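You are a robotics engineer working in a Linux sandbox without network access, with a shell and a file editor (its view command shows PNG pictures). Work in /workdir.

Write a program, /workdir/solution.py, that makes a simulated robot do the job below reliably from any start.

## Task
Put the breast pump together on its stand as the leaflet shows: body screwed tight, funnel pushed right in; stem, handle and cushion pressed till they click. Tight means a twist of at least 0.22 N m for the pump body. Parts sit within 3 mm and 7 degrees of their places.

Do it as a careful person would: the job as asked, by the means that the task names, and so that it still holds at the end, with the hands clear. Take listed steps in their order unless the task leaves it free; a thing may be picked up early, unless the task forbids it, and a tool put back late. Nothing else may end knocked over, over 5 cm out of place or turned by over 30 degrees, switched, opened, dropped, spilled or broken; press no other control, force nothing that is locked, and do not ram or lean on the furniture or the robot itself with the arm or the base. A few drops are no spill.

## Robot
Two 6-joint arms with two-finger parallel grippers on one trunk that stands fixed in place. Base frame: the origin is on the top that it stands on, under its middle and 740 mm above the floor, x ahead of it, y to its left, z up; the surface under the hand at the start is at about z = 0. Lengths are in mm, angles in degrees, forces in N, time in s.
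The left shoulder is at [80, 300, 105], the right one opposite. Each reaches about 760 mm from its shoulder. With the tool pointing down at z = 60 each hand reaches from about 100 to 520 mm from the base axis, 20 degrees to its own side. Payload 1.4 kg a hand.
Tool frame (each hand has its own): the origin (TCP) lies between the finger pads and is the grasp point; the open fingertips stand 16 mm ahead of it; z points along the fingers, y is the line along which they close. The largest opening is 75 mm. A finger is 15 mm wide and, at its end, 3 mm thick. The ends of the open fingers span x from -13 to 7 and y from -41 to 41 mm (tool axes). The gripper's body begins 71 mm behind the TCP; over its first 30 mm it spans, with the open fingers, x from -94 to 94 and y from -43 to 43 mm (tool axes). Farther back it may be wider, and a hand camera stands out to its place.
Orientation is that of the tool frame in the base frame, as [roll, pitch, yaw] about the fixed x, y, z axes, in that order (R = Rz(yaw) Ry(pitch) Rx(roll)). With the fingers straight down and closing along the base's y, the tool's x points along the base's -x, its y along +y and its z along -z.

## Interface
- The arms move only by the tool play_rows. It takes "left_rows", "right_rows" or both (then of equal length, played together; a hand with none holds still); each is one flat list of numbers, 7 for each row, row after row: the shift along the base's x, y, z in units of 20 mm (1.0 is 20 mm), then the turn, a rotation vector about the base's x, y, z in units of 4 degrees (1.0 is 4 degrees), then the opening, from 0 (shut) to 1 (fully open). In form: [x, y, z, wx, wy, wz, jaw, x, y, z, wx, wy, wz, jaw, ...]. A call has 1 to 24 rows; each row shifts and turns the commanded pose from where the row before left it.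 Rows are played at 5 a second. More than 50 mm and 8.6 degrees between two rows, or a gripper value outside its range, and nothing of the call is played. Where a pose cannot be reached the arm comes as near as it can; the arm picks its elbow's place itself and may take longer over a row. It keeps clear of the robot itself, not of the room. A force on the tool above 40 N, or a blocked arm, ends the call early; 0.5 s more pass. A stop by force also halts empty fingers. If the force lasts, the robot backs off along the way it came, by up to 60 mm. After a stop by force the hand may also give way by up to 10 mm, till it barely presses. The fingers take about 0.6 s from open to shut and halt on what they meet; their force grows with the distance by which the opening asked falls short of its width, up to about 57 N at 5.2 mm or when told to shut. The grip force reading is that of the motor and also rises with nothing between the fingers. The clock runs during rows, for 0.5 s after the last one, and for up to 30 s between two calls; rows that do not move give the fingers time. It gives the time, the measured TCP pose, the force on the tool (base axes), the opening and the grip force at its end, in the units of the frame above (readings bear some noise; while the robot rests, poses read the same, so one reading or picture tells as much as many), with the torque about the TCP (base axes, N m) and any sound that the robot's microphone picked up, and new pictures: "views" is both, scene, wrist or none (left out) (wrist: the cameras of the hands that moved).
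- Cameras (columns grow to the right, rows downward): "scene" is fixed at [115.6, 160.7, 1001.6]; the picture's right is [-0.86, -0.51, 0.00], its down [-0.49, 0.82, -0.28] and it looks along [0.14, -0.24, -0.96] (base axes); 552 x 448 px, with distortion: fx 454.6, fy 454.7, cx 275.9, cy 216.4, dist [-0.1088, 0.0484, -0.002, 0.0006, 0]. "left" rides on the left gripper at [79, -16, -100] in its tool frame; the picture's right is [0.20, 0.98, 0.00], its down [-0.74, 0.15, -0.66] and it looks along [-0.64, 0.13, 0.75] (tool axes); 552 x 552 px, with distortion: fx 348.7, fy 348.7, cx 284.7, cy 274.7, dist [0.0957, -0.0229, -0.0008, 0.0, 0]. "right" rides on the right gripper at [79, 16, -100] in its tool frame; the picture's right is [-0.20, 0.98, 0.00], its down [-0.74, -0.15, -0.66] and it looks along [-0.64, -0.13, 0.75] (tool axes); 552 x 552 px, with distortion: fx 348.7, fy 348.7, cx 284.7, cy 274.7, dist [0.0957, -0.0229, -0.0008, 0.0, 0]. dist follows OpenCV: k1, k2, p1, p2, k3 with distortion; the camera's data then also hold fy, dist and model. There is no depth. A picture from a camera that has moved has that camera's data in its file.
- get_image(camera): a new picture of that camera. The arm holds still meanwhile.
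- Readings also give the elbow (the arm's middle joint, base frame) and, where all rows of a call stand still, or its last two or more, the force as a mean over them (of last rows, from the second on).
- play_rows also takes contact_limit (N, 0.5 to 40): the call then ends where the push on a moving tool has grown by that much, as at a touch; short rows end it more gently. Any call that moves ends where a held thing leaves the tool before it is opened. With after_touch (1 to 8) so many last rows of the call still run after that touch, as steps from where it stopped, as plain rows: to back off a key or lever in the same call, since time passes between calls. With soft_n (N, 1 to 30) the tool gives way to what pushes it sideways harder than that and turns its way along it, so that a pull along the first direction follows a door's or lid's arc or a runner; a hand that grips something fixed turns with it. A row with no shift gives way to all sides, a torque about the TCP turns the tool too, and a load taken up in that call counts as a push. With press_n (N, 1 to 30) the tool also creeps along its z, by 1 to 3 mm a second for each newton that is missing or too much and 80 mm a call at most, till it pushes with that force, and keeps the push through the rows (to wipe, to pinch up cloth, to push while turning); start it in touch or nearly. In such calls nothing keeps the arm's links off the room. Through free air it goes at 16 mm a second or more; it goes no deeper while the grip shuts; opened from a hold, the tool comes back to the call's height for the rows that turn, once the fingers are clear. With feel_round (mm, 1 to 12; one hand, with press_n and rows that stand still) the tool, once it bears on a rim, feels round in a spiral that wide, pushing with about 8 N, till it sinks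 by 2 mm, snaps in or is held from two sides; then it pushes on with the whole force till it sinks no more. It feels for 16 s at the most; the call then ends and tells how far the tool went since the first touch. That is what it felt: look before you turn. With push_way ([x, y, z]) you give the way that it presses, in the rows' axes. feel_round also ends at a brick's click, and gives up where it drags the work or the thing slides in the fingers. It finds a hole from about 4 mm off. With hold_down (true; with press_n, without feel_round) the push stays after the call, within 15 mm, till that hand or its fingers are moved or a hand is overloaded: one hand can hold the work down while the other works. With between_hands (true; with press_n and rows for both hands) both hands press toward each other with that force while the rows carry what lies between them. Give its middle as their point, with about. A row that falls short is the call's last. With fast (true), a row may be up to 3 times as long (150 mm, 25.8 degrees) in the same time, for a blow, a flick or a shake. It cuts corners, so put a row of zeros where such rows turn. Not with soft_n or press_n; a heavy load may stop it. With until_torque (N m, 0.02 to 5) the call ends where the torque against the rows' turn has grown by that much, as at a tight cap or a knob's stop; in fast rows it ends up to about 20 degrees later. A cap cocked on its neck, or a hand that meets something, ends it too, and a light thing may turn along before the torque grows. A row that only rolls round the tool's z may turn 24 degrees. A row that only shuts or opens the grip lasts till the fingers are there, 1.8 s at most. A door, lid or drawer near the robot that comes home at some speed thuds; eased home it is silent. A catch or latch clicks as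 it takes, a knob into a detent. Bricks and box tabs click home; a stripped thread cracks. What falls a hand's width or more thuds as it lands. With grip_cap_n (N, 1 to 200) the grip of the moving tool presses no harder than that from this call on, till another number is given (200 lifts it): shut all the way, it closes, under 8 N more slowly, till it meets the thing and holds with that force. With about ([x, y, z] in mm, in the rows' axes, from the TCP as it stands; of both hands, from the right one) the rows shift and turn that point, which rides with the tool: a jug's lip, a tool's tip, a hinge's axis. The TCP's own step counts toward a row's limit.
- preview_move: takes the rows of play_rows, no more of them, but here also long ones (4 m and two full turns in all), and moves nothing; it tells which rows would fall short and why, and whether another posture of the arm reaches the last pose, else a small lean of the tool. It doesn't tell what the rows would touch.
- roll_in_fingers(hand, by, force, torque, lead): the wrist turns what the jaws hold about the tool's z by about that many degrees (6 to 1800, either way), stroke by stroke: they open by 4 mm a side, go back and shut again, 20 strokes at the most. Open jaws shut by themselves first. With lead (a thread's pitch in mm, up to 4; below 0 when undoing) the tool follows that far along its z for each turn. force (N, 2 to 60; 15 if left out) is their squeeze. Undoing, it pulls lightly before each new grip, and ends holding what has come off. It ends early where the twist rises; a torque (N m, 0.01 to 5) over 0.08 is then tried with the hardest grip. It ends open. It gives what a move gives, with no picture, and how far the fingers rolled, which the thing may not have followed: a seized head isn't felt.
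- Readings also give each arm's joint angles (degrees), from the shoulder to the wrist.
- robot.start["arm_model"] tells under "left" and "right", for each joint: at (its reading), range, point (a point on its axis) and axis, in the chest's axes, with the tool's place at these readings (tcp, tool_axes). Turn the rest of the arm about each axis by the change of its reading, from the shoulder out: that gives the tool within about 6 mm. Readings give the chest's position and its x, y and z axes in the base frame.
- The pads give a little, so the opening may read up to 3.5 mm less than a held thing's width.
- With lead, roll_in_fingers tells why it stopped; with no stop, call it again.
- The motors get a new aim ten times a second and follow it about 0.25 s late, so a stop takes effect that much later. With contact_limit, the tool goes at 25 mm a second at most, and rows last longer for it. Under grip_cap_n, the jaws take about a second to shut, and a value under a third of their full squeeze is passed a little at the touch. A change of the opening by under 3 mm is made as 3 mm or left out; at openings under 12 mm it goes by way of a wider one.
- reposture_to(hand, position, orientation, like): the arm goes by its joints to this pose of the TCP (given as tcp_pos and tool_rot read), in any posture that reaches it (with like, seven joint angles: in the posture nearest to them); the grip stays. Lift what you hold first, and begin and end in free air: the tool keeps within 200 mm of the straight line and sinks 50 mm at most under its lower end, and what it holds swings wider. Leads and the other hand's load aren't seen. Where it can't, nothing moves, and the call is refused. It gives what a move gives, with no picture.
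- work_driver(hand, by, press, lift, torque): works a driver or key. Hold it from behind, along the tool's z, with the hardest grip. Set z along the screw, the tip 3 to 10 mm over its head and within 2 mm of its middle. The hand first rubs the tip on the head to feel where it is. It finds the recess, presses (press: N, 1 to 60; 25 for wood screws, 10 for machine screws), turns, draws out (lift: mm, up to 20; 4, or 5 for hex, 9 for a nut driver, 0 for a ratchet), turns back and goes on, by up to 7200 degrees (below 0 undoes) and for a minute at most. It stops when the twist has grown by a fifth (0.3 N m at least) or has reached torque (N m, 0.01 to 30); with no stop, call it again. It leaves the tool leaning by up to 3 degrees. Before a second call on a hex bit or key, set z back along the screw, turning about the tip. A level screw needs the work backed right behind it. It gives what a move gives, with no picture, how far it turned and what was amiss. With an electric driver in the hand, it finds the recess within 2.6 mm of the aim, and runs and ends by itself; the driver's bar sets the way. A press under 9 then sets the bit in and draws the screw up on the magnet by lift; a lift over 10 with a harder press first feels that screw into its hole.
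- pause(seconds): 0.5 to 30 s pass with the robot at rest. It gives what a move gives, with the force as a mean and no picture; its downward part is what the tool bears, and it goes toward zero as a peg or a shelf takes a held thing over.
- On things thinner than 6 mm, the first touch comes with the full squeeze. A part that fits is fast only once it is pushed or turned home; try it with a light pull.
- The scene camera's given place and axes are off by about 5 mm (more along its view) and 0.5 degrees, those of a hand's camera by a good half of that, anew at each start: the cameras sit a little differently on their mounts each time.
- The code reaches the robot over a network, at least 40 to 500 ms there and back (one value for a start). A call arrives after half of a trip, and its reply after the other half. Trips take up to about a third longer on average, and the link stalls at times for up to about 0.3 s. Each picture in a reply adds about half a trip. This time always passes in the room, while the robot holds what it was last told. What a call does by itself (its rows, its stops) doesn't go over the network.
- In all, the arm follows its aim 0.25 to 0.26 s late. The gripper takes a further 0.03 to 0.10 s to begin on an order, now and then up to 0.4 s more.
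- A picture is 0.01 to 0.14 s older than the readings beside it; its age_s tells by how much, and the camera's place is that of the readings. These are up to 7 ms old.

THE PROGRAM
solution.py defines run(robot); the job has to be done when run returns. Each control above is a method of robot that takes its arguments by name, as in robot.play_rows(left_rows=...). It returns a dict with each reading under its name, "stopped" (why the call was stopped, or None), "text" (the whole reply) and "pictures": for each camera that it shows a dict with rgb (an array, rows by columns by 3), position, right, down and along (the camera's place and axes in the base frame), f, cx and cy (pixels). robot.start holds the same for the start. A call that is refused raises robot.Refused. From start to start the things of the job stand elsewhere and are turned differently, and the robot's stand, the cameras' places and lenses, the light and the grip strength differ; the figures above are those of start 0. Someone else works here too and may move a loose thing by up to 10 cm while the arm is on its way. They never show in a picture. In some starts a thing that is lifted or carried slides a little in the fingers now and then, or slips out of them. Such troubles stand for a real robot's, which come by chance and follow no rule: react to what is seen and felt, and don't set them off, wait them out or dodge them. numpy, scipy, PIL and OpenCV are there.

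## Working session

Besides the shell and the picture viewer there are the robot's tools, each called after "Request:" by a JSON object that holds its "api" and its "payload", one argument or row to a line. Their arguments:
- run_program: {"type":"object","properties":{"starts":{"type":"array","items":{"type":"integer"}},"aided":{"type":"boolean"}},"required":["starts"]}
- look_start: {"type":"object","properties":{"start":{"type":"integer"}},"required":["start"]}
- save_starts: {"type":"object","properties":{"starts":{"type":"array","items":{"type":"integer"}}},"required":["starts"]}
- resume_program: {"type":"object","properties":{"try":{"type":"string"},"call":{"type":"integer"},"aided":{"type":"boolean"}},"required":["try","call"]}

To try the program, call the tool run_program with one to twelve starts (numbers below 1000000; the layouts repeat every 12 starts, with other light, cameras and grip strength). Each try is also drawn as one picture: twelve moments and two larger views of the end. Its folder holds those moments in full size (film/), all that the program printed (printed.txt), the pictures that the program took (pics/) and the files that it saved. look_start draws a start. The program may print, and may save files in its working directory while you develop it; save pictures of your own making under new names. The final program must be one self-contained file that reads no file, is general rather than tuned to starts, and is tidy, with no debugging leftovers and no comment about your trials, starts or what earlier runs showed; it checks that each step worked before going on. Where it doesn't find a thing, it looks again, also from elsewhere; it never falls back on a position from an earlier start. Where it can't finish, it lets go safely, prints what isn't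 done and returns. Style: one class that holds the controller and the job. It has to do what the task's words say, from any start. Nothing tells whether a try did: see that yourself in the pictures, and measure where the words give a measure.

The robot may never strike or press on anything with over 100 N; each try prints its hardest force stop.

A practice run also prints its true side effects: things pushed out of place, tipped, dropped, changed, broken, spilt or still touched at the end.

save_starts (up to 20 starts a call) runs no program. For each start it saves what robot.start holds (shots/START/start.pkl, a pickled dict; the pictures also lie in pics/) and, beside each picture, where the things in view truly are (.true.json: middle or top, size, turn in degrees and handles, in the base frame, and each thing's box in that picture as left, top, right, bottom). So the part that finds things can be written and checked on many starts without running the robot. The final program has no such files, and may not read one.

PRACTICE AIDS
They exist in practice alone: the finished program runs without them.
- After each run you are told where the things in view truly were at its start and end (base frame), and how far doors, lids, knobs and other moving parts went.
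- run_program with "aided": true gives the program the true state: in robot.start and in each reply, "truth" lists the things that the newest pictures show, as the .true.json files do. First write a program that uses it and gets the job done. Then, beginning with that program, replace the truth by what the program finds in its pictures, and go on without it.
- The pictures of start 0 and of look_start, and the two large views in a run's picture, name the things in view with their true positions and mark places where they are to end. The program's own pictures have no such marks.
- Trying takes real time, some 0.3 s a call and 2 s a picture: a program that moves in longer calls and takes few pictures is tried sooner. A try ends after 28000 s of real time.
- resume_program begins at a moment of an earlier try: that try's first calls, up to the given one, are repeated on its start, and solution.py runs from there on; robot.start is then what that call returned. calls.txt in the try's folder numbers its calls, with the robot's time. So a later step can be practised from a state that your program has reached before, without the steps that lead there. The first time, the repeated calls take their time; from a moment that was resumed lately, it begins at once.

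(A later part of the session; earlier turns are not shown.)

View /workdir/pics/m.png

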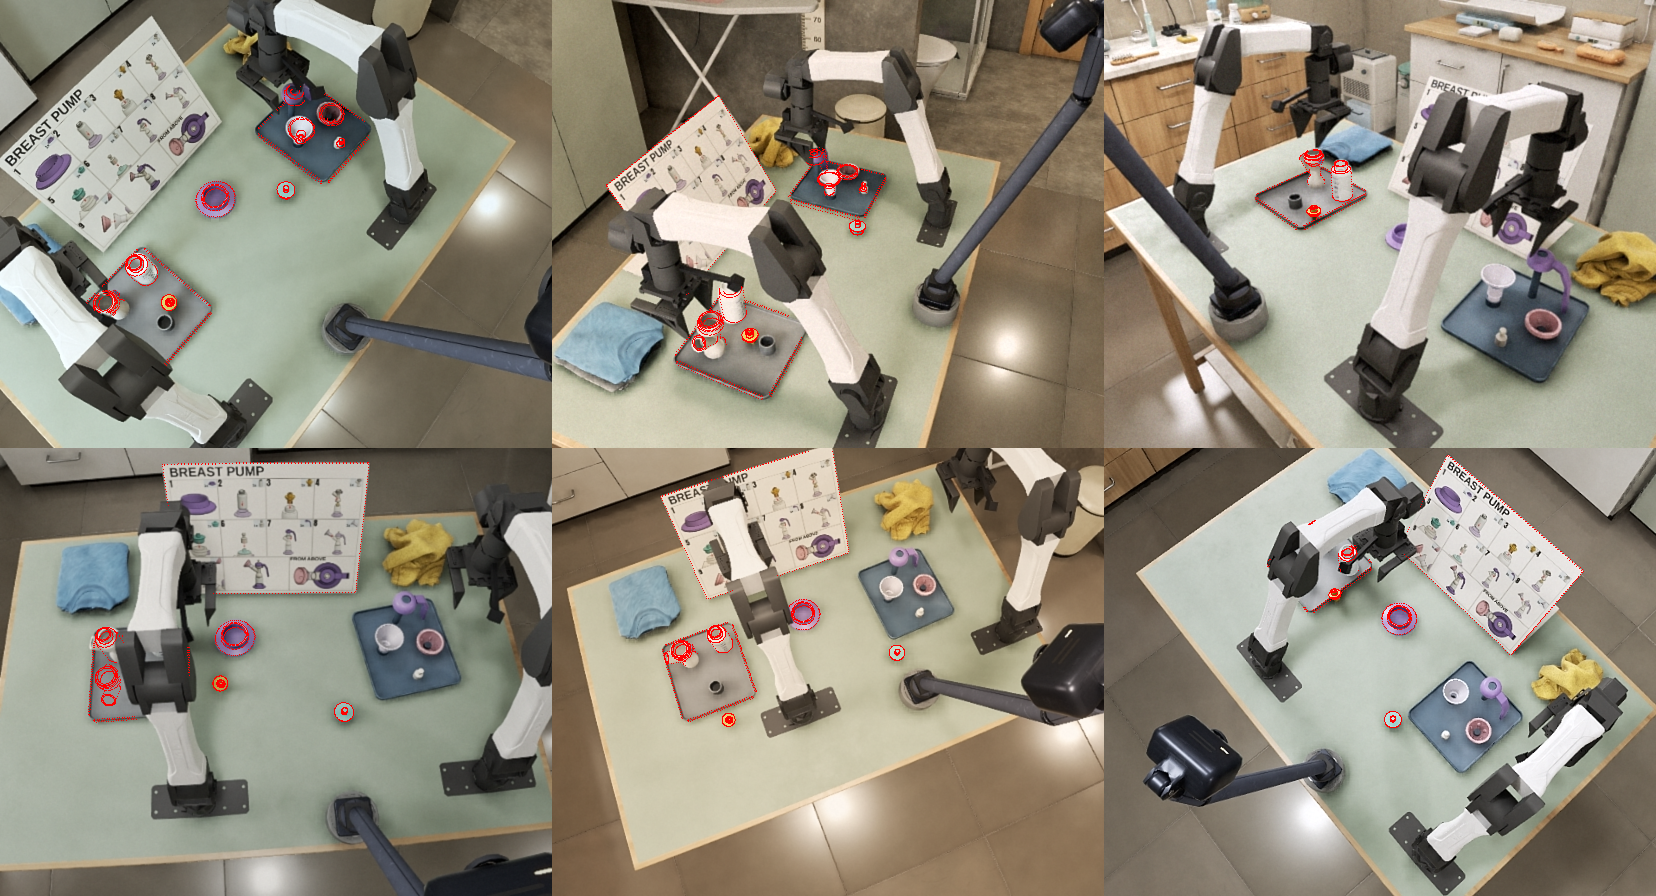

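```bash
cd /workdir; wc -l src/*.py dev/*.py; cat src/a_geometry.py src/b_shapes.py src/c_things.py
```

```text
   227 src/a_geometry.py
   153 src/b_shapes.py
   131 src/c_things.py
   196 src/d_pictures.py
   387 src/e_core.py
    95 src/f_search.py
   523 src/g_job.py
    18 dev/aims.py
    55 dev/base.py
    12 dev/calls.py
    36 dev/col.py
     5 dev/crop.py
    10 dev/crop2.py
    32 dev/exp.py
    48 dev/fake.py
     5 dev/fits.py
    11 dev/fric.py
    24 dev/gather.py
    81 dev/harness.py
    42 dev/job.py
    39 dev/k1.py
    12 dev/k2.py
    57 dev/kin.py
    15 dev/leaf.py
     7 dev/m1.py
    29 dev/m2.py
    20 dev/m3.py
    53 dev/m4.py
    26 dev/m5.py
    24 dev/m6.py
    34 dev/m7.py
    16 dev/mont.py
    55 dev/param.py
     9 dev/plot.py
  1712 dev/pump.py
    30 dev/refit.py
    25 dev/replay.py
    23 dev/s1.py
    26 dev/sag.py
    23 dev/shapefit.py
    41 dev/shapes.py
    23 dev/stiff.py
    16 dev/strokes.py
    11 dev/t1.py
     8 dev/tr.py
    24 dev/v1.py
   206 dev/vis.py
  4655 total
"""Puts a manual breast pump together on its stand, with two arms and three cameras.

The outlines of simple part models are fitted to the pictures. One Kalman filter turns these fits
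into the places of the parts and the true places of the hands, and every move is planned from it.
Lengths are in mm, angles in degrees, poses are 4 x 4 matrices.
"""
from copy import copy, deepcopy
from types import SimpleNamespace as Record

import cv2
import numpy as np
from numpy.linalg import norm
from scipy.spatial import ConvexHull
from scipy.spatial.distance import cdist
from scipy.spatial.transform import Rotation

# ---------------------------------------------------------------- poses

EYE = np.eye(4)
UP = np.array([0.0, 0.0, 1.0])


def turn(axis, angle):
    a = np.radians(np.asarray(angle, float))
    T = np.tile(EYE, a.shape + (1, 1))
    i, j = (axis + 1) % 3, (axis + 2) % 3
    T[..., i, i] = T[..., j, j] = np.cos(a)
    T[..., j, i], T[..., i, j] = np.sin(a), -np.sin(a)
    return T


def rx(angle):
    return turn(0, angle)


def ry(angle):
    return turn(1, angle)


def rz(angle):
    return turn(2, angle)


def shift(p):
    p = np.asarray(p, float)
    T = np.tile(EYE, p.shape[:-1] + (1, 1))
    T[..., :3, 3] = p
    return T


def rise(height):
    return shift(np.multiply.outer(height, UP))


def inv(T):
    U = shift(-np.einsum('...ji,...j->...i', T[..., :3, :3], T[..., :3, 3]))
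    U[..., :3, :3] = T[..., :3, :3].swapaxes(-1, -2)
    return U


def apply(T, points):
    points = np.asarray(points, float)
    moved_points = points @ T[..., :3, :3].swapaxes(-1, -2)
    return moved_points + (T[..., :3, 3] if points.ndim == 1 else T[..., None, :3, 3])


def unit(v):
    return v / (norm(v, axis=-1, keepdims=True) + 1e-12)


def wrap(angle):
    return (angle + 180.0) % 360.0 - 180.0


def heading(v):
    return np.degrees(np.arctan2(v[..., 1], v[..., 0]))


def angle_between(a, b):
    return np.degrees(np.arccos(np.clip((unit(a) * unit(b)).sum(-1), -1, 1)))


def to_pose(x):
    """The pose given by a rotation vector and a shift."""
    x = np.asarray(x, float)
    T = shift(x[..., 3:])
    T[..., :3, :3] = Rotation.from_rotvec(x[..., :3], degrees=True).as_matrix()
    return T


def to_vector(T):
    return np.concatenate([Rotation.from_matrix(T[..., :3, :3]).as_rotvec(degrees=True), T[..., :3, 3]], -1)


def adjoint(T):
    """Carries a small turn and shift from the frame T into the frame that T is given in."""
    R = T[:3, :3]
    return np.block([[R, np.zeros((3, 3))], [np.radians(np.cross(T[:3, 3], R.T).T), R]])


def scatter(spread, about=EYE):
    """Covariance of a turn and shift that have these deviations in the frame about."""
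    A = adjoint(about) * np.asarray(spread, float)
    return A @ A.T


def between(A, B, step, angle):
    """Poses on the straight way from A, which is left out, to B."""
    x = to_vector(inv(A) @ B)
    n = int(max(1, np.ceil(norm(x[3:]) / step), np.ceil(norm(x[:3]) / angle)))
    return A @ to_pose(np.arange(1, n + 1)[:, None] / n * x)


def spun(T, angle, axis_frame):
    """T turned about the z axis of another frame."""
    return axis_frame @ rz(angle) @ inv(axis_frame) @ T


# ---------------------------------------------------------------- arms

SIDE = {'left': 1.0, 'right': -1.0}
OTHER = {'left': 'right', 'right': 'left'}
SHOULDER = {hand: np.array([60.0, 300.0 * side, 105.0]) for hand, side in SIDE.items()}
JOINT_LOW = np.array([-100.0, -60.0, 25.0, -88.0, 2.0, -118.0])
JOINT_HIGH = np.array([100.0, 118.0, 175.0, 88.0, 178.0, 118.0])
STIFFNESS = np.radians([360.0, 360.0, 360.0, 19.0, 19.0, 19.0])  # N m per degree
FULL_GAP = 75.0


def chain(hand, q):
    """Frames of the six links and the tool."""
    s, q = SIDE[hand], np.moveaxis(q, -1, 0)
    steps = (shift(SHOULDER[hand]) @ rz(-s * q[0]), shift((20, 0, 0)) @ ry(q[1]), rise(264) @ ry(q[2] - 90),
             shift((245, 0, 60)) @ ry(q[3]), shift((74, 0, 0)) @ rz(s * (q[4] - 90)), rx(-s * q[5]),
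             shift((166.3, 0, -44)) @ ry(90))
    frames = [steps[0]]
    for step in steps[1:]:
        frames.append(frames[-1] @ step)
    return np.stack(frames, -3)


def joint_axes(hand, links):
    """The turn and shift that a degree of each joint gives, as columns."""
    s = SIDE[hand]
    axes = np.stack([sign * links[..., k, :3, axis]
                     for k, (axis, sign) in enumerate(zip((2, 1, 1, 1, 2, 0), (-s, 1, 1, 1, s, -s)))], -2)
    return np.concatenate([axes, np.radians(np.cross(links[..., :6, :3, 3], axes))], -1).swapaxes(-1, -2)


def joint_give(hand, q, force):
    """How far beyond q the soft joints have to aim for the fingertips to exert this force."""
    links = chain(hand, q)
    moment = np.cross(apply(links[..., 6, :, :], 8 * UP), force)
    load = np.concatenate([moment, np.degrees(force) + 0 * moment], -1) / 1000
    return np.einsum('...i,...ij->...j', load, joint_axes(hand, links)) / STIFFNESS


def joint_angles(hand, T):
    """Joint angles that give these tool poses; NaN where they are too far away."""
    s = SIDE[hand]
    wrist = apply(T, (-44, 0, -166.3)) - SHOULDER[hand]
    yaw = heading(wrist)
    M = rz(-yaw) @ T @ ry(-90)
    pitch = np.arctan2(-M[..., 2, 0], M[..., 0, 0])
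    swing = np.degrees(np.arcsin(np.clip(M[..., 1, 0], -1, 1)))
    N = rz(-swing) @ ry(-np.degrees(pitch)) @ M
    roll = np.degrees(np.arctan2(N[..., 2, 1], N[..., 1, 1]))
    u = norm(wrist[..., :2], axis=-1) - 20 - 74 * np.cos(pitch)
    v = wrist[..., 2] + 74 * np.sin(pitch)
    upper, fore = 264.0, np.hypot(245, 60)
    cosine = (u * u + v * v - upper ** 2 - fore ** 2) / (2 * upper * fore)
    bend = np.arccos(np.where(np.abs(cosine) < 1, cosine, np.nan))
    lift = np.degrees(np.arctan2(u, v) - np.arctan2(fore * np.sin(bend), upper + fore * np.cos(bend)))
    elbow = np.degrees(bend + np.arctan2(60, 245))
    return np.stack([-s * yaw, lift, elbow, np.degrees(pitch) - lift - elbow + 90, 90 + s * swing, -s * roll], -1)


def leeway(q):
    """Degrees that are left before the nearest joint limit."""
    return np.nan_to_num(np.minimum(q - JOINT_LOW, JOINT_HIGH - q).min(-1), nan=-99.0)


def aimed(azimuth, tilt):
    """The tool, leaning from straight down toward an azimuth, with its fingers closing level."""
    return rz(azimuth) @ ry(180 - np.asarray(tilt, float))


def camera_mount(hand):
    s = SIDE[hand]
    axes = np.array([[0.2033 * s, 0.9791, -0.0012 * s], [-0.7393, 0.1528 * s, -0.6558], [-0.6419, 0.1342 * s, 0.7549]])
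    return to_pose(np.r_[Rotation.from_matrix(axes.T).as_rotvec(degrees=True), 78.5, -16.4 * s, -99.55])


# Sections of a finger: place along the tool's z, front and back along its x, thickness.
FINGER = np.array([(-50, 6.25, -60, 21.1), (-11.3, 6.3, -30, 6.5), (6.5, 6.1, -14.5, 4.22), (15.5, 6.4, -4.1, 2.76)])


def pad_flare(z):
    return 0.042 * (16 - z) - 0.15


def finger_balls():
    balls = []
    for z in (14.2, 11, 7.5, 4, 0, -4, -8, -12, -17, -23, -30, -39, -50, -60):
        front, back, thick = (np.interp(z, FINGER[:, 0], FINGER[:, k]) for k in (1, 2, 3))
        r = thick / 2
        for x in np.linspace(front - r, back + r, int((front - back - thick) / max(1.5 * r, 3.5)) + 2):
            balls.append((x, pad_flare(z) + r, z, r))
    return np.array(balls)


FINGER_BALLS = finger_balls()
PALM_BALLS = np.array([(x, y, -82, 22) for x in (-70, -42, -14) for y in (-26, 0, 26)] + [(-44, 0, -115, 36)]
                      + [(-85, y, -70, 10.5) for y in np.linspace(-36, 36, 7)])
CAMERA_BALLS = np.array([(83, 17, -105, 19), (62, 12, -112, 12), (40, 8, -112, 12), (18, 4, -112, 12)], float)
LINK_BALLS = {1: [(0, 0, z, 45) for z in np.linspace(0, 264, 6)],
              2: [(10, 0, 35, 48)] + [(x, 0, 60, 38) for x in np.linspace(50, 245, 6)],
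              3: [(37, 0, 0, 38), (74, 0, 45, 38)],
              4: [(0, 0, 0, 38)]}


def hand_balls(hand, gap):
    """Balls (x, y, z, radius) that fill the hand, in the tool's frame; the camera's come last."""
    finger = FINGER_BALLS + (0, gap / 2, 0, 0)
    return np.r_[finger, finger * (1, -1, 1, 1), PALM_BALLS, CAMERA_BALLS * (1, -SIDE[hand], 1, 1)]


# ---------------------------------------------------------------- shapes
# A shape is a set of edges (ends a and b, normals n1 and n2 of the faces beside them) and of solids.

FIELD_PAD, FIELD_SCALE = 70, 4


def lathe(profile, n=60):
    """The shape of a closed, anticlockwise (radius, height) profile turned about z."""
    p = np.array(profile, float)
    following = np.roll(p, -1, 0)
    face = (p[:, 0] > 0) | (following[:, 0] > 0)
    normal = unit((following - p)[:, ::-1] * (1, -1))
    before = np.roll(normal, 1, 0)
    t, half = np.arange(n) * 2 * np.pi / n, np.pi / n

    def ring(rows, a):
        return np.stack([rows[:, :1] * np.cos(a), rows[:, :1] * np.sin(a), rows[:, 1:] + 0 * a], -1).reshape(-1, 3)

    corner, wall = p[:, 0] > 0, face & (np.abs(normal[:, 0]) > 0.02)
    mask = np.zeros(((p.max(0)[::-1] + (2 * FIELD_PAD, FIELD_PAD)) * FIELD_SCALE).astype(int), np.uint8)
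    cv2.fillPoly(mask, [np.round((p + (0, FIELD_PAD)) * FIELD_SCALE).astype(np.int32)], 1)
    field = (cv2.distanceTransform(1 - mask, cv2.DIST_L2, 0) - cv2.distanceTransform(mask, cv2.DIST_L2, 0)) / FIELD_SCALE
    a = np.r_[ring(p[corner], t - half), ring(p[wall], t)]
    return Record(a=a, b=np.r_[ring(p[corner], t + half), ring(following[wall], t)],
                  n1=np.r_[ring(before[corner], t), ring(normal[wall], t - half)],
                  n2=np.r_[ring(normal[corner], t), ring(normal[wall], t + half)],
                  sharp=np.r_[np.repeat((normal * before).sum(1)[corner] < 0.85, n), np.zeros(wall.sum() * n, bool)],
                  solids=[(EYE, Record(walls=np.c_[p, following][face], field=field, low=a.min(0), high=a.max(0)))])


def hull(points):
    points = np.array(points, float)
    mesh, rows = ConvexHull(points), {}
    for f, (corners, neighbours) in enumerate(zip(mesh.simplices, mesh.neighbors)):
        for k, g in enumerate(neighbours):
            n1, n2 = mesh.equations[f, :3], mesh.equations[g, :3]
            if g > f and n1 @ n2 < 0.9999:
                i, j = sorted((corners[k - 1], corners[k - 2]))
                rows[i, j] = points[i], points[j], n1, n2
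    a, b, n1, n2 = np.array([rows[key] for key in sorted(rows)]).transpose(1, 0, 2)
    solid = Record(planes=np.unique(mesh.equations.round(6), axis=0), low=points.min(0), high=points.max(0))
    return Record(a=a, b=b, n1=n1, n2=n2, sharp=(n1 * n2).sum(1) < 0.85, solids=[(EYE, solid)])


def prism(section, half_width):
    return hull([(x, s * half_width, z) for x, z in section for s in (-1, 1)])


def box(x0, x1, half_width, z0, z1):
    return prism([(x0, z0), (x1, z0), (x1, z1), (x0, z1)], half_width)


def bar(start, end, thickness, half_width):
    start, end = np.array(start, float), np.array(end, float)
    side = unit(end - start)[::-1] * (-1, 1) * thickness / 2
    return prism([start - side, end - side, end + side, start + side], half_width)


def moved(shape, T):
    back = np.linalg.inv(T[:3, :3])
    return Record(a=apply(T, shape.a), b=apply(T, shape.b), n1=unit(shape.n1 @ back), n2=unit(shape.n2 @ back), sharp=shape.sharp,
                  solids=[(T @ frame, solid) for frame, solid in shape.solids])


EDGE_FIELDS = ('a', 'b', 'n1', 'n2', 'sharp')


def union(*shapes):
    edges = {key: np.concatenate([getattr(s, key) for s in shapes]) for key in EDGE_FIELDS}
    return Record(solids=[solid for s in shapes for solid in s.solids], **edges)


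def with_edges(shape, keep):
    return Record(solids=shape.solids, **{key: getattr(shape, key)[keep] for key in EDGE_FIELDS})


def unseen(shape):
    """A shape that takes up room but has no edges to look for."""
    return with_edges(shape, slice(0))


def jaws(gap):
    sections = [[(x, gap / 2 + pad_flare(z) + y, z) for x in (front, back) for y in (0, thick)] for z, front, back, thick in FINGER]
    finger = union(*[hull(a + b) for a, b in zip(sections, sections[1:])])
    finger.sharp[:] = False
    finger = with_edges(finger, (finger.a[:, 2] != finger.b[:, 2]) | (finger.a[:, 2] > 15))
    return union(finger, moved(finger, np.diag([1.0, -1, 1, 1])))


def skin(shape, pitch=7.0):
    """Points spread over the edges of a shape."""
    points = np.concatenate([shape.a + (shape.b - shape.a) * s for s in np.linspace(0, 1, 9)])
    return points[np.unique(np.round(points / pitch), axis=0, return_index=True)[1]]


def distance(solids, points):
    """Signed distance from each point to the nearest solid, up to FIELD_PAD."""
    best = np.full(len(points), float(FIELD_PAD))
    for frame, solid in solids:
        centre, size = apply(frame, (solid.low + solid.high) / 2), np.abs(frame[:3, :3]) @ (solid.high - solid.low) / 2
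        near = np.arange(len(points))
        for k in (1, 0, 2):
            near = near[np.abs(points[near, k] - centre[k]) < size[k] + FIELD_PAD - 1]
        p = apply(inv(frame), points[near])
        if hasattr(solid, 'planes'):
            d = (p @ solid.planes[:, :3].T + solid.planes[:, 3]).max(1)
        else:
            rows, columns = solid.field.shape
            d = solid.field[np.clip((p[:, 2] + FIELD_PAD) * FIELD_SCALE + 0.5, 0, rows - 1).astype(int),
                            np.minimum(np.hypot(p[:, 0], p[:, 1]) * FIELD_SCALE + 0.5, columns - 1).astype(int)]
        best[near] = np.minimum(best[near], d)
    return best


def hidden_by_balls(balls, eye, points):
    way = points - eye
    length, to = norm(way, axis=1), balls[:, :3] - eye
    along = np.clip(way @ to.T / length[:, None], 0, length[:, None])
    return ((to * to).sum(1) - 2 * along * (way @ to.T) / length[:, None] + along ** 2 < balls[:, 3] ** 2)


def hidden(solids, eye, points):
    """Which points lie behind a solid as seen from the eye."""
    covered = np.zeros(len(points), bool)
    if not solids:
        return covered
    bounds = np.array([np.r_[apply(frame, (s.low + s.high) / 2), norm(s.high - s.low) / 2] for frame, s in solids])
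    for (frame, solid), near in zip(solids, hidden_by_balls(bounds, eye, points).T):
        near = np.flatnonzero(near & ~covered)
        if not len(near):
            continue
        back = np.linalg.inv(frame[:3, :3])
        o, d = back @ (eye - frame[:3, 3]), (points[near] - eye) @ back.T
        with np.errstate(all='ignore'):
            if hasattr(solid, 'planes'):
                rate = d @ solid.planes[:, :3].T
                t = -(solid.planes[:, :3] @ o + solid.planes[:, 3]) / rate
                covered[near] = np.where(rate < 0, t, 0).max(1) < np.where(rate >= 0, t, 1).min(1).clip(max=1)
                continue
            r0, z0, r1, z1 = solid.walls.T
            dr, dz = r1 - r0, z1 - z0
            u, v = r0 * dz + dr * (o[2] - z0), dr * d[:, 2:]
            a = dz * dz * (d[:, :2] ** 2).sum(1)[:, None] - v * v
            b = dz * dz * (d[:, :2] @ o[:2])[:, None] - u * v
            root = np.sqrt(np.where(dz == 0, 0, b * b - a * (dz * dz * (o[:2] @ o[:2]) - u * u)))
            for t in ((-b - root) / a, (-b + root) / a):
                r, z = np.hypot(o[0] + t * d[:, :1], o[1] + t * d[:, 1:2]) - r0, o[2] + t * d[:, 2:] - z0
                s = (r * dr + z * dz) / (dr * dr + dz * dz)
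                on_wall = (s >= 0) & (s <= 1) & (np.abs(r * dz - z * dr) < 0.05 * np.hypot(dr, dz))
                covered[near] |= (on_wall & (t > 0) & (t < 1)).any(1)
    return covered


# ---------------------------------------------------------------- the things of the job

PORT = rise(39.9) @ ry(-54.8)
TRAY_FLOOR = 4.0
THREAD, TWIST, TIGHT = 830, 20, 0.36


def cup(outer, inner, height):
    return unseen(lathe([(inner, TRAY_FLOOR), (outer, TRAY_FLOOR), (outer, height), (inner, height)], 30))


def tray(*fixtures):
    rims = [moved(box(depth - 3, depth, width - 12, 0, 11), rz(angle))
            for angle, depth, width in ((0, 100, 110), (90, 110, 100), (180, 100, 110), (270, 110, 100))]
    corners = [unseen(moved(box(-7, 7, 7, 0, 11), shift((x, y, 0)))) for x in (-92, 92) for y in (-102, 102)]
    return union(unseen(box(-97, 97, 107, 0, TRAY_FLOOR)), *rims, *corners,
                 *[moved(shape, shift((x, y, 0))) for x, y, shape in fixtures])


def above(shape, height):
    """The shape without its edges up to this height, which its shadow blurs."""
    return with_edges(shape, np.maximum(shape.a[:, 2], shape.b[:, 2]) > height)


SHAPES = {
    'stand': above(lathe([(0, 0), (46, 0), (46, 2.5), (44.5, 6.2), (31.6, 11.1), (29.2, 24), (26.4, 24), (26.4, 4.2), (0, 4.2)]), 1),
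    'bottle': lathe([(0, 0), (21.5, 0), (25, 2.9), (25, 69.6), (23, 81), (15.9, 81.4), (15.9, 96), (13.4, 96), (13.4, 80), (0, 80)]),
    'valve': union(lathe([(0, 15), (9.2, 15), (12.9, 17.6), (12.9, 24.1), (16.5, 24.1), (16.5, 26.1), (8.1, 26.1),
                          (8.1, 35.8), (6.9, 37), (3.9, 37), (3.9, 26.1), (0, 26.1)]),
                   unseen(lathe([(0, 0), (4.5, 0), (8.9, 15), (0, 15)]))),
    'body': union(lathe([(0, 16), (17.2, 16), (17.2, 0), (21.6, 0), (21.6, 13.4), (13.5, 28.6), (13.5, 63.9), (24.8, 76.1),
                         (24.8, 86.1), (21.6, 86.1), (21.6, 93), (20.6, 94), (17.2, 94), (17.2, 76.5), (0, 76.5)]),
                  moved(lathe([(0, 8.5), (14.7, 8.5), (14.7, 53.2), (11.8, 53.2), (11.8, 24), (0, 24)]), PORT),
                  box(20, 29.5, 5.5, 72.6, 85)),
    'diaphragm': lathe([(0, 0), (13.5, 0), (16.9, 4), (16.9, 16.5), (20.5, 16.5), (20.5, 18.5), (6.4, 18.5), (6.4, 28.8),
                        (5.3, 30), (0, 30)]),
    'stem': lathe([(0, 12), (6.7, 12), (6.7, 0), (9.5, 0), (9.5, 15.5), (4, 18.5), (4, 27.6), (6.1, 28.8), (6.1, 31.8),
                   (5.2, 33), (0, 33)]),
    'handle': union(lathe([(21.8, 0), (24.5, 0), (24.5, 10.7), (22.3, 16.6), (19.5, 19.8), (12.4, 21.8), (9.9, 21.8), (9.9, 19),
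                           (21.8, 9)]),
                    bar((22.5, 12.1), (43.5, 5), 6.3, 9), bar((41.5, 7.9), (58.8, -22.4), 5.7, 9),
                    bar((58.8, -22.4), (65.9, -80.7), 5.7, 9)),
    'funnel': lathe([(8.2, 0), (10.7, 0), (10.7, 25.5), (13.2, 25.5), (13.2, 47.6), (29.8, 67.1), (29.8, 70), (26.8, 70),
                     (10.6, 47.5), (10.6, 27.4), (8.2, 27.4)]),
    'cushion': lathe([(8, 0), (10, 0), (27.5, 21.1), (29.5, 21.1), (29.5, 27.4), (29.2, 29), (24.5, 29), (8, 3)]),
    'grey tray': tray((2, -51, cup(16, 12, 31)), (-34, 45, cup(7.2, 0, 18))),
    'blue tray': tray((-52, 5, cup(14.3, 11.5, 18.5)), (-2, 68, cup(7.7, 0, 106)), (50, -8, cup(7.2, 0, 16))),
    'leaflet': moved(union(prism([(-95, 1), (-92, 0), (60, 260), (57, 261)], 210),
                           unseen(prism([(-90, 0), (96, 0), (60, 255)], 200))), rz(90)),
}
SKINS = {name: skin(shape) for name, shape in SHAPES.items()}


def attitude(name, turned=EYE, lifted=0.0, yaws=(0,), tilt=1.0):
    """A way in which a thing may rest on the table, with the yaws that look different and how sure its pose is."""
    pose = rise(lifted - apply(turned, SKINS[name])[:, 2].min() * (turned is not EYE)) @ turned
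    return Record(pose=pose, yaws=np.array(yaws), spread=(tilt, tilt, 10, 15, 15, 1 + tilt / 4))


ROUND = range(0, 360, 20)
# For each thing, groups of attitudes, the likelier ones first.
ATTITUDES = {name: [[attitude(name)]] for name in SHAPES}
ATTITUDES['leaflet'] = [[attitude('leaflet', yaws=range(-135, -44, 5))]]
ATTITUDES['body'] = [[attitude('body', yaws=ROUND)]]
ATTITUDES['handle'] = [[attitude('handle', lifted=82, yaws=ROUND)]]
ATTITUDES['valve'] = [[attitude('valve')] + [attitude('valve', ry(tilt), yaws=range(0, 360, 30), tilt=10) for tilt in (30, 59)]]
TRAYS = {'grey tray': {'bottle': (60, 55, 4), 'body': (-34, 45, 4)},
         'blue tray': {'funnel': (-52, 5, 4), 'handle': (-2.5, 68, 86), 'cushion': (50, -8, 4), 'stem': (5, -72, 4)}}
ATTITUDES.update({name: [[attitude(name, yaws=range(0, 90, 5))]] for name in TRAYS})
ON_TRAY = scatter((0.5, 0.5, 4, 2, 2, 0.7))
TABLE = np.stack(np.meshgrid(np.arange(40, 600, 8), np.arange(-620, 640, 8), 0.0), -1).reshape(-1, 3)
TABLE_TINT = np.array([-0.05, -0.07], np.float32)
TINTS = {'stand': (0.15, 0.31), 'handle': (0.15, 0.31), 'valve': (0.09, -0.56), 'diaphragm': (-0.22, 0), 'cushion': (0.28, 0.04),
         'blue tray': (-0.15, 0.12)}


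def part(on, seat, depth, lift, bands, squeeze=200, keyed=False, push=0.0, short=0.0):
    return Record(on=on, seat=seat, depth=depth, lift=lift, bands=bands, squeeze=squeeze, keyed=keyed, push=push, short=short)


# For each part, in the leaflet's order: what it goes on, its pose there, how deep it goes in, how far it is lifted at
# first, and the round bands it may be held by (radius, lowest height for the fingers, place on the pads, best lean of
# the tool, room beside the open fingers); then the squeeze that a soft part bears, the push that it may need, and how far short it is first set down.
PARTS = {
    'bottle': part('stand', rise(5), 19, 40, [(25, 45, 3, 30, 13)], squeeze=15),
    'valve': part('bottle', rise(71.9), 24, 20, [(8.1, 29, 10, 7, 5.5)], squeeze=10),
    'body': part('bottle', rise(84), 13, 35, [(24.8, 72, 7, 35, 13)], push=10, short=6),
    'diaphragm': part('body', rise(77.8), 16.5, 20, [(6.4, 20, 10, 25, 13)], squeeze=10),
    'stem': part('diaphragm', rise(18), 12, 25, [(9.5, 3, 9, 25, 13)], push=26, short=1.5),
    'handle': part('body', rise(86.1), 12, 25, [(24.5, 1, 9, 25, 13)], keyed=True, push=26, short=1.5),
    'funnel': part('body', PORT @ rise(27.8), 26, 20, [(29.8, 60, 8, 0, 13)], push=26, short=1.5),
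    'cushion': part('funnel', rise(49.5), 13, 20, [(29.5, 20.5, 10, 0, 13)], squeeze=7, short=2.5),
}
SPINS = np.arange(0, 360, 10)
FORCES = (4, 4, 4, 8, 12, 16, 19, 22, 24, 26, 28, 30, 32, 34)


def grips_of(name, bands, leans=range(-42, 85, 7)):
    """Tool poses in a part's frame, a row for each band and lean and a column for each spin, with their costs."""
    rows = []
    for radius, lowest, pad, best, play in bands:
        middle = (np.interp(pad, FINGER[:, 0], FINGER[:, 1]) + np.interp(pad, FINGER[:, 0], FINGER[:, 2])) / 2
        opening = min(FULL_GAP, 2 * (radius + play))
        for lean in leans:
            T = aimed(0, lean) @ shift((-middle, 0, -pad))
            T = rz(SPINS) @ rise(lowest - apply(T, [(6.4, 0, 15.5), (-4.1, 0, 15.5), (-14.5, 0, 6.5)])[:, 2].min()) @ T
            room = np.full(len(SPINS), np.inf)
            for gap, height in [(2 * radius + 2, 0), (2 * radius + 2, -2)] + [(opening, h) for h in (0, 8, 16)]:
                balls = np.r_[hand_balls('left', gap), CAMERA_BALLS]
                d = distance(SHAPES[name].solids, apply(rise(height * (height > 0 or name == 'body')) @ T, balls[:, :3]).reshape(-1, 3))
                room = np.minimum(room, (d.reshape(len(SPINS), -1) - balls[:, 3]).min(1))
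            if room.max() > 0:
                rows.append((T, np.where(room > 0, ((lean - best) / 25) ** 2 if best is not None else 0, np.inf), [2 * radius], [opening]))
    poses, costs, widths, openings = (np.array(column) for column in zip(*rows))
    return Record(pose=poses, cost=costs, width=widths, opening=openings)


GRIPS = {name: grips_of(name, part.bands) for name, part in PARTS.items()}
SIDE_HOLD = grips_of('bottle', [(25, 62, 12, None, 13)], (-74, -70, -65, -60, 65, 70, 74))

# Half-open fingertips inside the cushion's cone, which centres them.
POKE_LEANS = np.arange(0, 43, 7)[:, None]
POKE = Record(pose=rz(SPINS) @ shift((-3.9, 0, 16)) @ aimed(0, POKE_LEANS) @ shift((-4.9, 0, -14.2)),
              cost=((POKE_LEANS - 14) / 25) ** 2, width=33.0 + 0 * POKE_LEANS, opening=33.0 + 0 * POKE_LEANS)
NUDGES = shift([(0, 0, 0), (0, 0, 0), (1.2, 0, 0), (-1.2, 0, 0), (0, 1.2, 0), (0, -1.2, 0)])
TRIES = 4


def brace(way):
    """The force on the cap that balances a newton pushed into the port this way."""
    return way * (-0.68, -0.68, 0.6)
```

```bash
cd /workdir; cat src/d_pictures.py src/f_search.py
```

```text
# ---------------------------------------------------------------- pictures

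REACHES = (5, 3.5, 2.5, 1.8, 1.5)
GOOD_FIT, SURE_FIT = 0.4, 0.48


def make_view(picture):
    image = cv2.GaussianBlur(np.asarray(picture['rgb'], np.float32), (0, 0), 0.7)
    grey = image.mean(2)
    channels = np.dstack([grey, 1.2 * (image[..., 0] - image[..., 1]), 1.2 * (image[..., 2] - grey)])
    return Record(image=image, size=np.array(grey.shape[::-1]),
                  gx=cv2.Scharr(channels, -1, 1, 0) / 32, gy=cv2.Scharr(channels, -1, 0, 1) / 32,
                  focal=np.array([picture['f'], picture.get('fy', picture['f'])]),
                  centre=np.array([picture['cx'], picture['cy']]), lens=np.array(picture.get('dist', np.zeros(5)), float))


def project(view, points):
    x = np.clip(points[..., :2] / np.maximum(points[..., 2:], 1.0), -1.3, 1.3)
    r2 = (x * x).sum(-1, keepdims=True)
    k1, k2, p1, p2, k3 = view.lens
    x = x * (1 + r2 * (k1 + r2 * (k2 + r2 * k3))) + 2 * x[..., :1] * x[..., 1:] * (p1, p2) + (r2 + 2 * x * x) * (p2, p1)
    return x * view.focal + view.centre


def rays(view, pixels):
    K = np.r_[np.c_[np.diag(view.focal), view.centre], [UP]]
    x = cv2.undistortPoints(np.asarray(pixels, float).reshape(-1, 1, 2), K, view.lens).reshape(-1, 2)
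    return np.c_[x, np.ones(len(x))]


def in_picture(view, points):
    pixels = project(view, points)
    return (pixels > 3).all(-1) & (pixels < view.size - 4).all(-1) & (points[..., 2] > 15)


def sample(image, pixels):
    flat = np.asarray(pixels, np.float32).reshape(-1, 2)
    grid = np.r_[flat, np.zeros((256 - len(flat) % 256, 2), np.float32)].reshape(-1, 256, 2)
    values = cv2.remap(image, grid, None, cv2.INTER_LINEAR)
    return values.reshape((-1,) + image.shape[2:])[:len(flat)].reshape(pixels.shape[:-1] + image.shape[2:])


def outline(view, shape, C, cover, step=2.5):
    """Points on the edges that show of a shape at the pose C in the camera's frame."""
    eye = inv(C)[:3, 3]
    to_eye = eye - (shape.a + shape.b) / 2
    front1, front2 = (shape.n1 * to_eye).sum(1) > 0, (shape.n2 * to_eye).sum(1) > 0
    edges = np.flatnonzero((front1 != front2) | (shape.sharp & front1))
    span = project(view, apply(C, shape.b[edges])) - project(view, apply(C, shape.a[edges]))
    length = norm(span, axis=1)
    count = np.clip(np.round(length / step), 1, 60).astype(int)
    k = np.repeat(np.arange(len(edges)), count)
    e, share = edges[k], (np.arange(len(k)) - (np.cumsum(count) - count)[k] + 0.5) / count[k]
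    local = shape.a[e] + (shape.b[e] - shape.a[e]) * share[:, None]
    lifted = local + 0.35 * unit(shape.n1[e] + shape.n2[e])
    points, free = apply(C, local), ~hidden(shape.solids, eye, lifted)
    pixels = project(view, points)
    tangent = unit(project(view, apply(C, local + 0.1 * unit(shape.b[e] - shape.a[e]))) - pixels)
    weight = np.minimum(length / count, 2 * step)[k] / step * np.where(front1 != front2, 1.0, 0.5)[e]
    keep = np.flatnonzero(free & in_picture(view, points))
    keep = keep[~hidden_by_balls(cover.balls, np.zeros(3), points[keep]).any(1)]
    keep = keep[~hidden(cover.solids, np.zeros(3), apply(C, lifted[keep]))]
    return Record(local=local[keep], points=points[keep], pixels=pixels[keep], normal=tangent[keep, ::-1] * (1, -1),
                  weight=weight[keep], shown=weight[keep].sum() / max(weight[free].sum(), 1e-6))


def edge_strength(gx, gy, nx, ny):
    return np.maximum(norm(gx * nx + gy * ny, axis=-1) - 0.8 * norm(gx * ny - gy * nx, axis=-1), 0)


def nearest_edges(view, line, reach):
    """Offset along each normal to the likeliest edge in the picture, and how clear that edge is."""
    offsets = np.arange(-np.ceil(reach) - 1, np.ceil(reach) + 1.1, 0.5)
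    n = line.normal[:, None]
    pixels = line.pixels[:, None] + offsets[:, None] * n
    g = edge_strength(sample(view.gx, pixels), sample(view.gy, pixels), n[..., :1], n[..., 1:])
    inner = g[:, 1:-1]
    merit = ((inner >= g[:, :-2]) & (inner > g[:, 2:])) * inner / (inner + 6) * np.exp(-(offsets[1:-1] / reach) ** 2)
    k = merit.argmax(1)
    i = np.arange(len(k))
    left, peak, right = g[i, np.maximum(k - 1, 0)], g[i, k + 1], g[i, np.minimum(k + 3, len(offsets) - 1)]
    fine = np.clip(0.5 * (left - right) / np.minimum(left - 2 * peak + right, -1e-6), -0.5, 0.5)
    return offsets[k + 1] + fine, (merit[i, k] > 0) * peak ** 2 / (peak ** 2 + 9)


def edge_motion(view, line, C):
    """How far each outline point moves along its normal with a turn and shift of the shape."""
    rates = (project(view, line.points[:, None] + 0.1 * np.eye(3)) - line.pixels[:, None]) / 0.1
    g = (rates * line.normal[:, None]).sum(2) @ C[:3, :3]
    return np.c_[np.radians(np.cross(line.local, g)), g]


def refine(view, shape, C, expected, spread, cover, reaches=REACHES):
    """Pulls a pose onto the picture's edges; expected and its covariance spread hold what they leave open."""
    firmness = np.linalg.inv(spread + 1e-4 * np.eye(6))
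    for reach in reaches:
        line = outline(view, shape, C, cover)
        if len(line.weight) < 12:
            return Record(pose=C, quality=0.0, shown=0.0)
        offsets, clear = nearest_edges(view, line, reach)
        J = edge_motion(view, line, C)
        x, pull = np.zeros(6), firmness @ to_vector(inv(C) @ expected)
        for _ in range(4):
            w = 0.25 * line.weight * clear / (1 + ((offsets - J @ x) / (0.35 * reach)) ** 2) ** 2
            information = J.T @ (J * w[:, None])
            x = np.linalg.solve(information + firmness, J.T @ (w * offsets) + pull)
        C = C @ to_pose(x)
    quality = (line.weight * clear * np.exp(-((offsets - J @ x) ** 2))).sum() / line.weight.sum()
    return Record(pose=C, information=information, quality=quality, shown=line.shown)


def edge_maps(view):
    """For eight directions, how near each pixel is to an edge across that direction."""
    if not hasattr(view, 'maps'):
        angles = np.arange(8, dtype=np.float32) * np.pi / 8
        strengths = [edge_strength(view.gx, view.gy, np.cos(a), np.sin(a)) for a in angles]
        view.maps = [np.pad(cv2.GaussianBlur(cv2.dilate(g / (g + 5), np.ones((3, 3), np.uint8)), (0, 0), 1.0),
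                            300, constant_values=0.15) for g in strengths]
    return view.maps


def slide(view, shape, C, span, cover, depths=(0.94, 1.0, 1.06), keep=3):
    """Scores and poses at which the outline, shifted by up to span pixels, meets edges best."""
    line = outline(view, shape, C, cover, step=4)
    if len(line.weight) < 8:
        return []
    span, maps, found = int(min(span, 200)), edge_maps(view), []
    middle = line.points.mean(0)
    anchor = project(view, middle)
    bins = np.round(heading(line.normal) / 22.5).astype(int) % 8
    for depth in depths:
        score = np.zeros((2 * span + 1, 2 * span + 1), np.float32)
        corners = np.round(anchor + (line.pixels - anchor) / depth).astype(int) + 300 - span
        for (x, y), k, w in zip(corners, bins, (line.weight / line.weight.sum()).astype(np.float32)):
            score += w * maps[k][y:y + 2 * span + 1, x:x + 2 * span + 1]
        ys, xs = np.nonzero(score == cv2.dilate(score, np.ones((7, 7), np.uint8)))
        found += [(score[ys[i], xs[i]], xs[i] - span, ys[i] - span, depth) for i in np.argsort(-score[ys, xs])[:keep]]
    return [(score, shift(rays(view, anchor + (dx, dy))[0] * middle[2] * depth - middle) @ C)
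            for score, dx, dy, depth in sorted(found, reverse=True)[:keep]]


def softened(information, noise):
    """The information that is left when this noise is added to a measurement."""
    return np.linalg.solve(np.eye(6) + information @ noise, information)



def silhouette(view, shape, C, points):
    """Pixels spread over and round a shape, and which of them it covers."""
    corners = project(view, apply(C, points))
    low, high = corners.min(0), corners.max(0)
    pixels = np.linspace(-0.25, 1.25, 24)[np.indices((24, 24)).reshape(2, -1).T] * (high - low) + low
    pixels = pixels[((pixels > 0) & (pixels < view.size - 1)).all(1)]
    return pixels, hidden([(C @ frame, solid) for frame, solid in shape.solids], np.zeros(3), 3000 * rays(view, pixels))


def white_balance(view, table):
    """Gives the view its tints (red and blue against green, 0 for white) and shades, by the table at these points."""
    level = np.log(view.image + 10)
    tint = level[..., ::2] - level[..., 1:2]
    known = sample(np.dstack([tint, level[..., 1]]), project(view, table[in_picture(view, table)]))
    known = known[known[:, 2] > np.percentile(known[:, 2], 90) - 0.8]
    known = np.median(known[known[:, :2].sum(1) <= np.percentile(known[:, :2].sum(1), 40)], 0)
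    view.tint, view.shade, view.likeness = tint - known[:2] + TABLE_TINT, level[..., 1] - known[2], {}


def likeness(view, name):
    """How much each pixel has the colour of a thing."""
    if name not in view.likeness:
        if name in TINTS:
            red, blue = unit(np.array(TINTS[name]))
            along, across = view.tint @ (red, blue), view.tint @ (-blue, red)
            match = np.clip(4 * along / norm(TINTS[name]) - 1, 0, 1) * np.exp(-(across / (0.04 + 0.3 * np.abs(along))) ** 2)
        else:
            match = np.clip((view.tint.sum(2) + 0.095) / 0.04, 0, 1) * np.clip((0.2 - norm(view.tint, axis=2)) / 0.05, 0, 1)
        view.likeness[name] = (match * np.clip((view.shade + 1.8) / 0.4, 0, 1)).astype(np.float32)
    return view.likeness[name]


def coloured_spots(view, name, W, places, radius):
    """Those of the places, spaced apart, round which the picture has a thing's colour; W leads into the camera's frame."""
    places = places[in_picture(view, apply(W, places))]
    points = apply(W, places)
    ring = rz(np.arange(0, 360, 45))[:, :2, 0]
    pixels = project(view, points)[:, None] + np.r_[0.4 * ring, ring, 2.6 * ring] * radius * view.focal[0] / points[:, None, 2:]
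    free = sample(view.bare, pixels)
    match = sample(likeness(view, name), pixels) * free
    inside = match[:, :16].sum(1) / np.maximum(free[:, :16].sum(1), 9)
    score, spots = np.where(inside > 0.4, inside - 0.4 * match[:, 16:].mean(1), 0), []
    while len(spots) < (8 if name in TINTS or radius > 40 else 30) and score.max(initial=0) > 0:
        spots.append(places[score.argmax()])
        score[norm(places - spots[-1], axis=1) < radius + 10] = 0
    return spots


    # ------------------------------------------------------------ finding things

    def bare(self, view):
        """Which pixels show neither an arm nor a known thing that stands up from the table."""
        W, mask = inv(self.where(view.camera)), np.ones(view.image.shape[:2], np.uint8)
        balls = self.cover(view, None).balls
        for (x, y), ball in zip(project(view, balls[:, :3]), balls):
            if norm(ball[:2]) < 1.3 * ball[2]:
                cv2.circle(mask, (int(x), int(y)), int(view.focal[0] * ball[3] / ball[2]), 0, -1)
        for name in self.things():
            points = apply(W @ self.where(name), SKINS[name])
            if name not in TRAYS and points[:, 2].max() > 20:
                cv2.fillConvexPoly(mask, cv2.convexHull(project(view, points[points[:, 2] > 20]).astype(np.int32)), 0)
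        return mask.astype(np.float32)

    def merit(self, view, name, fit):
        """How well a fit explains the picture, by its edges and by the colour inside them."""
        if fit.shown < 0.35:
            return 0.0
        pixels, covered = silhouette(view, SHAPES[name], fit.pose, SKINS[name])
        free, match = sample(view.bare, pixels), sample(likeness(view, name), pixels)
        inside, outside = (match[k] @ free[k] / max(free[k].sum(), 1) for k in (covered, ~covered))
        return fit.quality * min(1, inside / 0.6) * min(1, 1.2 - outside * (name in TINTS)) * min(1, 0.6 + 0.5 * fit.shown)

    def try_pose(self, view, name, parent, local, spread):
        """Fits a thing that is supposed to be at this pose."""
        self.put(name, parent, local, spread)
        C, J = self.relative(name, view.camera)
        reaches = (8, *REACHES) if np.ptp(SKINS[name]) > 200 else REACHES
        fit = refine(view, SHAPES[name], C, C, 4 * J @ self.cov @ J.T + scatter((1,) * 6), self.cover(view, name), reaches)
        self.nodes[name].known = False
        fit.merit, fit.guess = self.merit(view, name, fit), (parent, local, spread)
        return fit

    def floor(self, point):
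        """The tray under a point, if there is one, and the height of what a thing would rest on there."""
        for name in TRAYS:
            if name in self.things() and (np.abs(apply(inv(self.where(name)), point)[:2]) < (97, 107)).all():
                return name, TRAY_FLOOR
        return None, 0.0

    def guesses(self, view, name, attitude):
        """Scores and poses at which a thing in this attitude may stand, by its colour and then by its outline."""
        camera, middle, found = self.where(view.camera), apply(attitude.pose, SKINS[name].mean(0)), []
        W, cover, radius = inv(camera), self.cover(view, name), 0.3 * np.sort(np.ptp(SKINS[name], axis=0))[1]
        places = (TABLE + (200, 0, 0) if name == 'leaflet' else TABLE) + UP * middle[2]
        for place in coloured_spots(view, name, W, places, radius):
            yaws = heading(place) + attitude.yaws
            for T in shift(place) @ rz(yaws) @ shift(-middle) @ attitude.pose:
                span = (radius + 10) * view.focal[0] / apply(W, place)[2]
                for score, C in slide(view, SHAPES[name], W @ T, span, cover, depths=(1.0,), keep=1):
                    ray = apply(camera @ C, SKINS[name].mean(0)) - camera[:3, 3]
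                    spot = camera[:3, 3] + ray * (middle[2] - camera[2, 3]) / ray[2]
                    found.append((score, shift(spot - place + UP * (name in PARTS) * self.floor(spot)[1]) @ T))
        return sorted(found, key=lambda guess: -guess[0])[:10]

    def turned_by_load(self, view, name, fit):
        """The fit of a tray, turned so that what belongs on it shows in its place; None if that isn't plain."""
        load, options = [part for part in PARTS if self.nodes[part].parent == name and self.nodes[part].known], []
        for angle in range(0, 360, 90):
            plan = self.imagined()
            parent, local, spread = fit.guess
            turned = plan.try_pose(view, name, parent, local @ rz(angle), spread)
            if turned.merit > 0.7 * fit.merit:
                plan.accept(view, name, turned)
                merits = [plan.imagined().try_pose(view, part, name, self.nodes[part].local, ON_TRAY).merit for part in load]
                same = angle_between(local[:3, :3] @ rz(angle)[:3, 0], self.nodes[name].local[:3, 0]) < 45
                options.append((sum(max(merit - 0.3, 0) for merit in merits) + 0.2 * (same and name in self.met), turned))
        options.sort(key=lambda option: -option[0])
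        self.note('load', name, [int(o[0]*100) for o in options][:2])
        return options[0][1] if options and options[0][0] > 0.12 + sum(option[0] for option in options[1:2]) else None

    def accept(self, view, name, fit):
        self.put(name, *fit.guess)
        self.take_in(view, name, fit)
        tray = self.floor(self.where(name)[:3, 3])[0]
        if name in PARTS and tray:
            self.attach(name, tray)

    def find(self, view, name):
        """Searches a picture for a thing, first in its likelier attitudes."""
        view.bare = self.bare(view)
        for attitudes in ATTITUDES[name]:
            plan = self.imagined()
            fits = [plan.try_pose(view, name, None, T, scatter(attitude.spread, inv(T) @ shift(T[:3, 3])))
                    for attitude in attitudes for _, T in self.guesses(view, name, attitude)]
            fit = max(fits, key=lambda f: f.merit, default=Record(merit=0.0))
            self.note_find(view, name, fits)
            if fit.merit > (0.28 if name in TRAYS else 0.6 if name == 'leaflet' else 0.48):
                fit = self.turned_by_load(view, name, fit) if name in TRAYS else fit
                if fit:
                    self.accept(view, name, fit)
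                    self.met.add(name)
                    return
```

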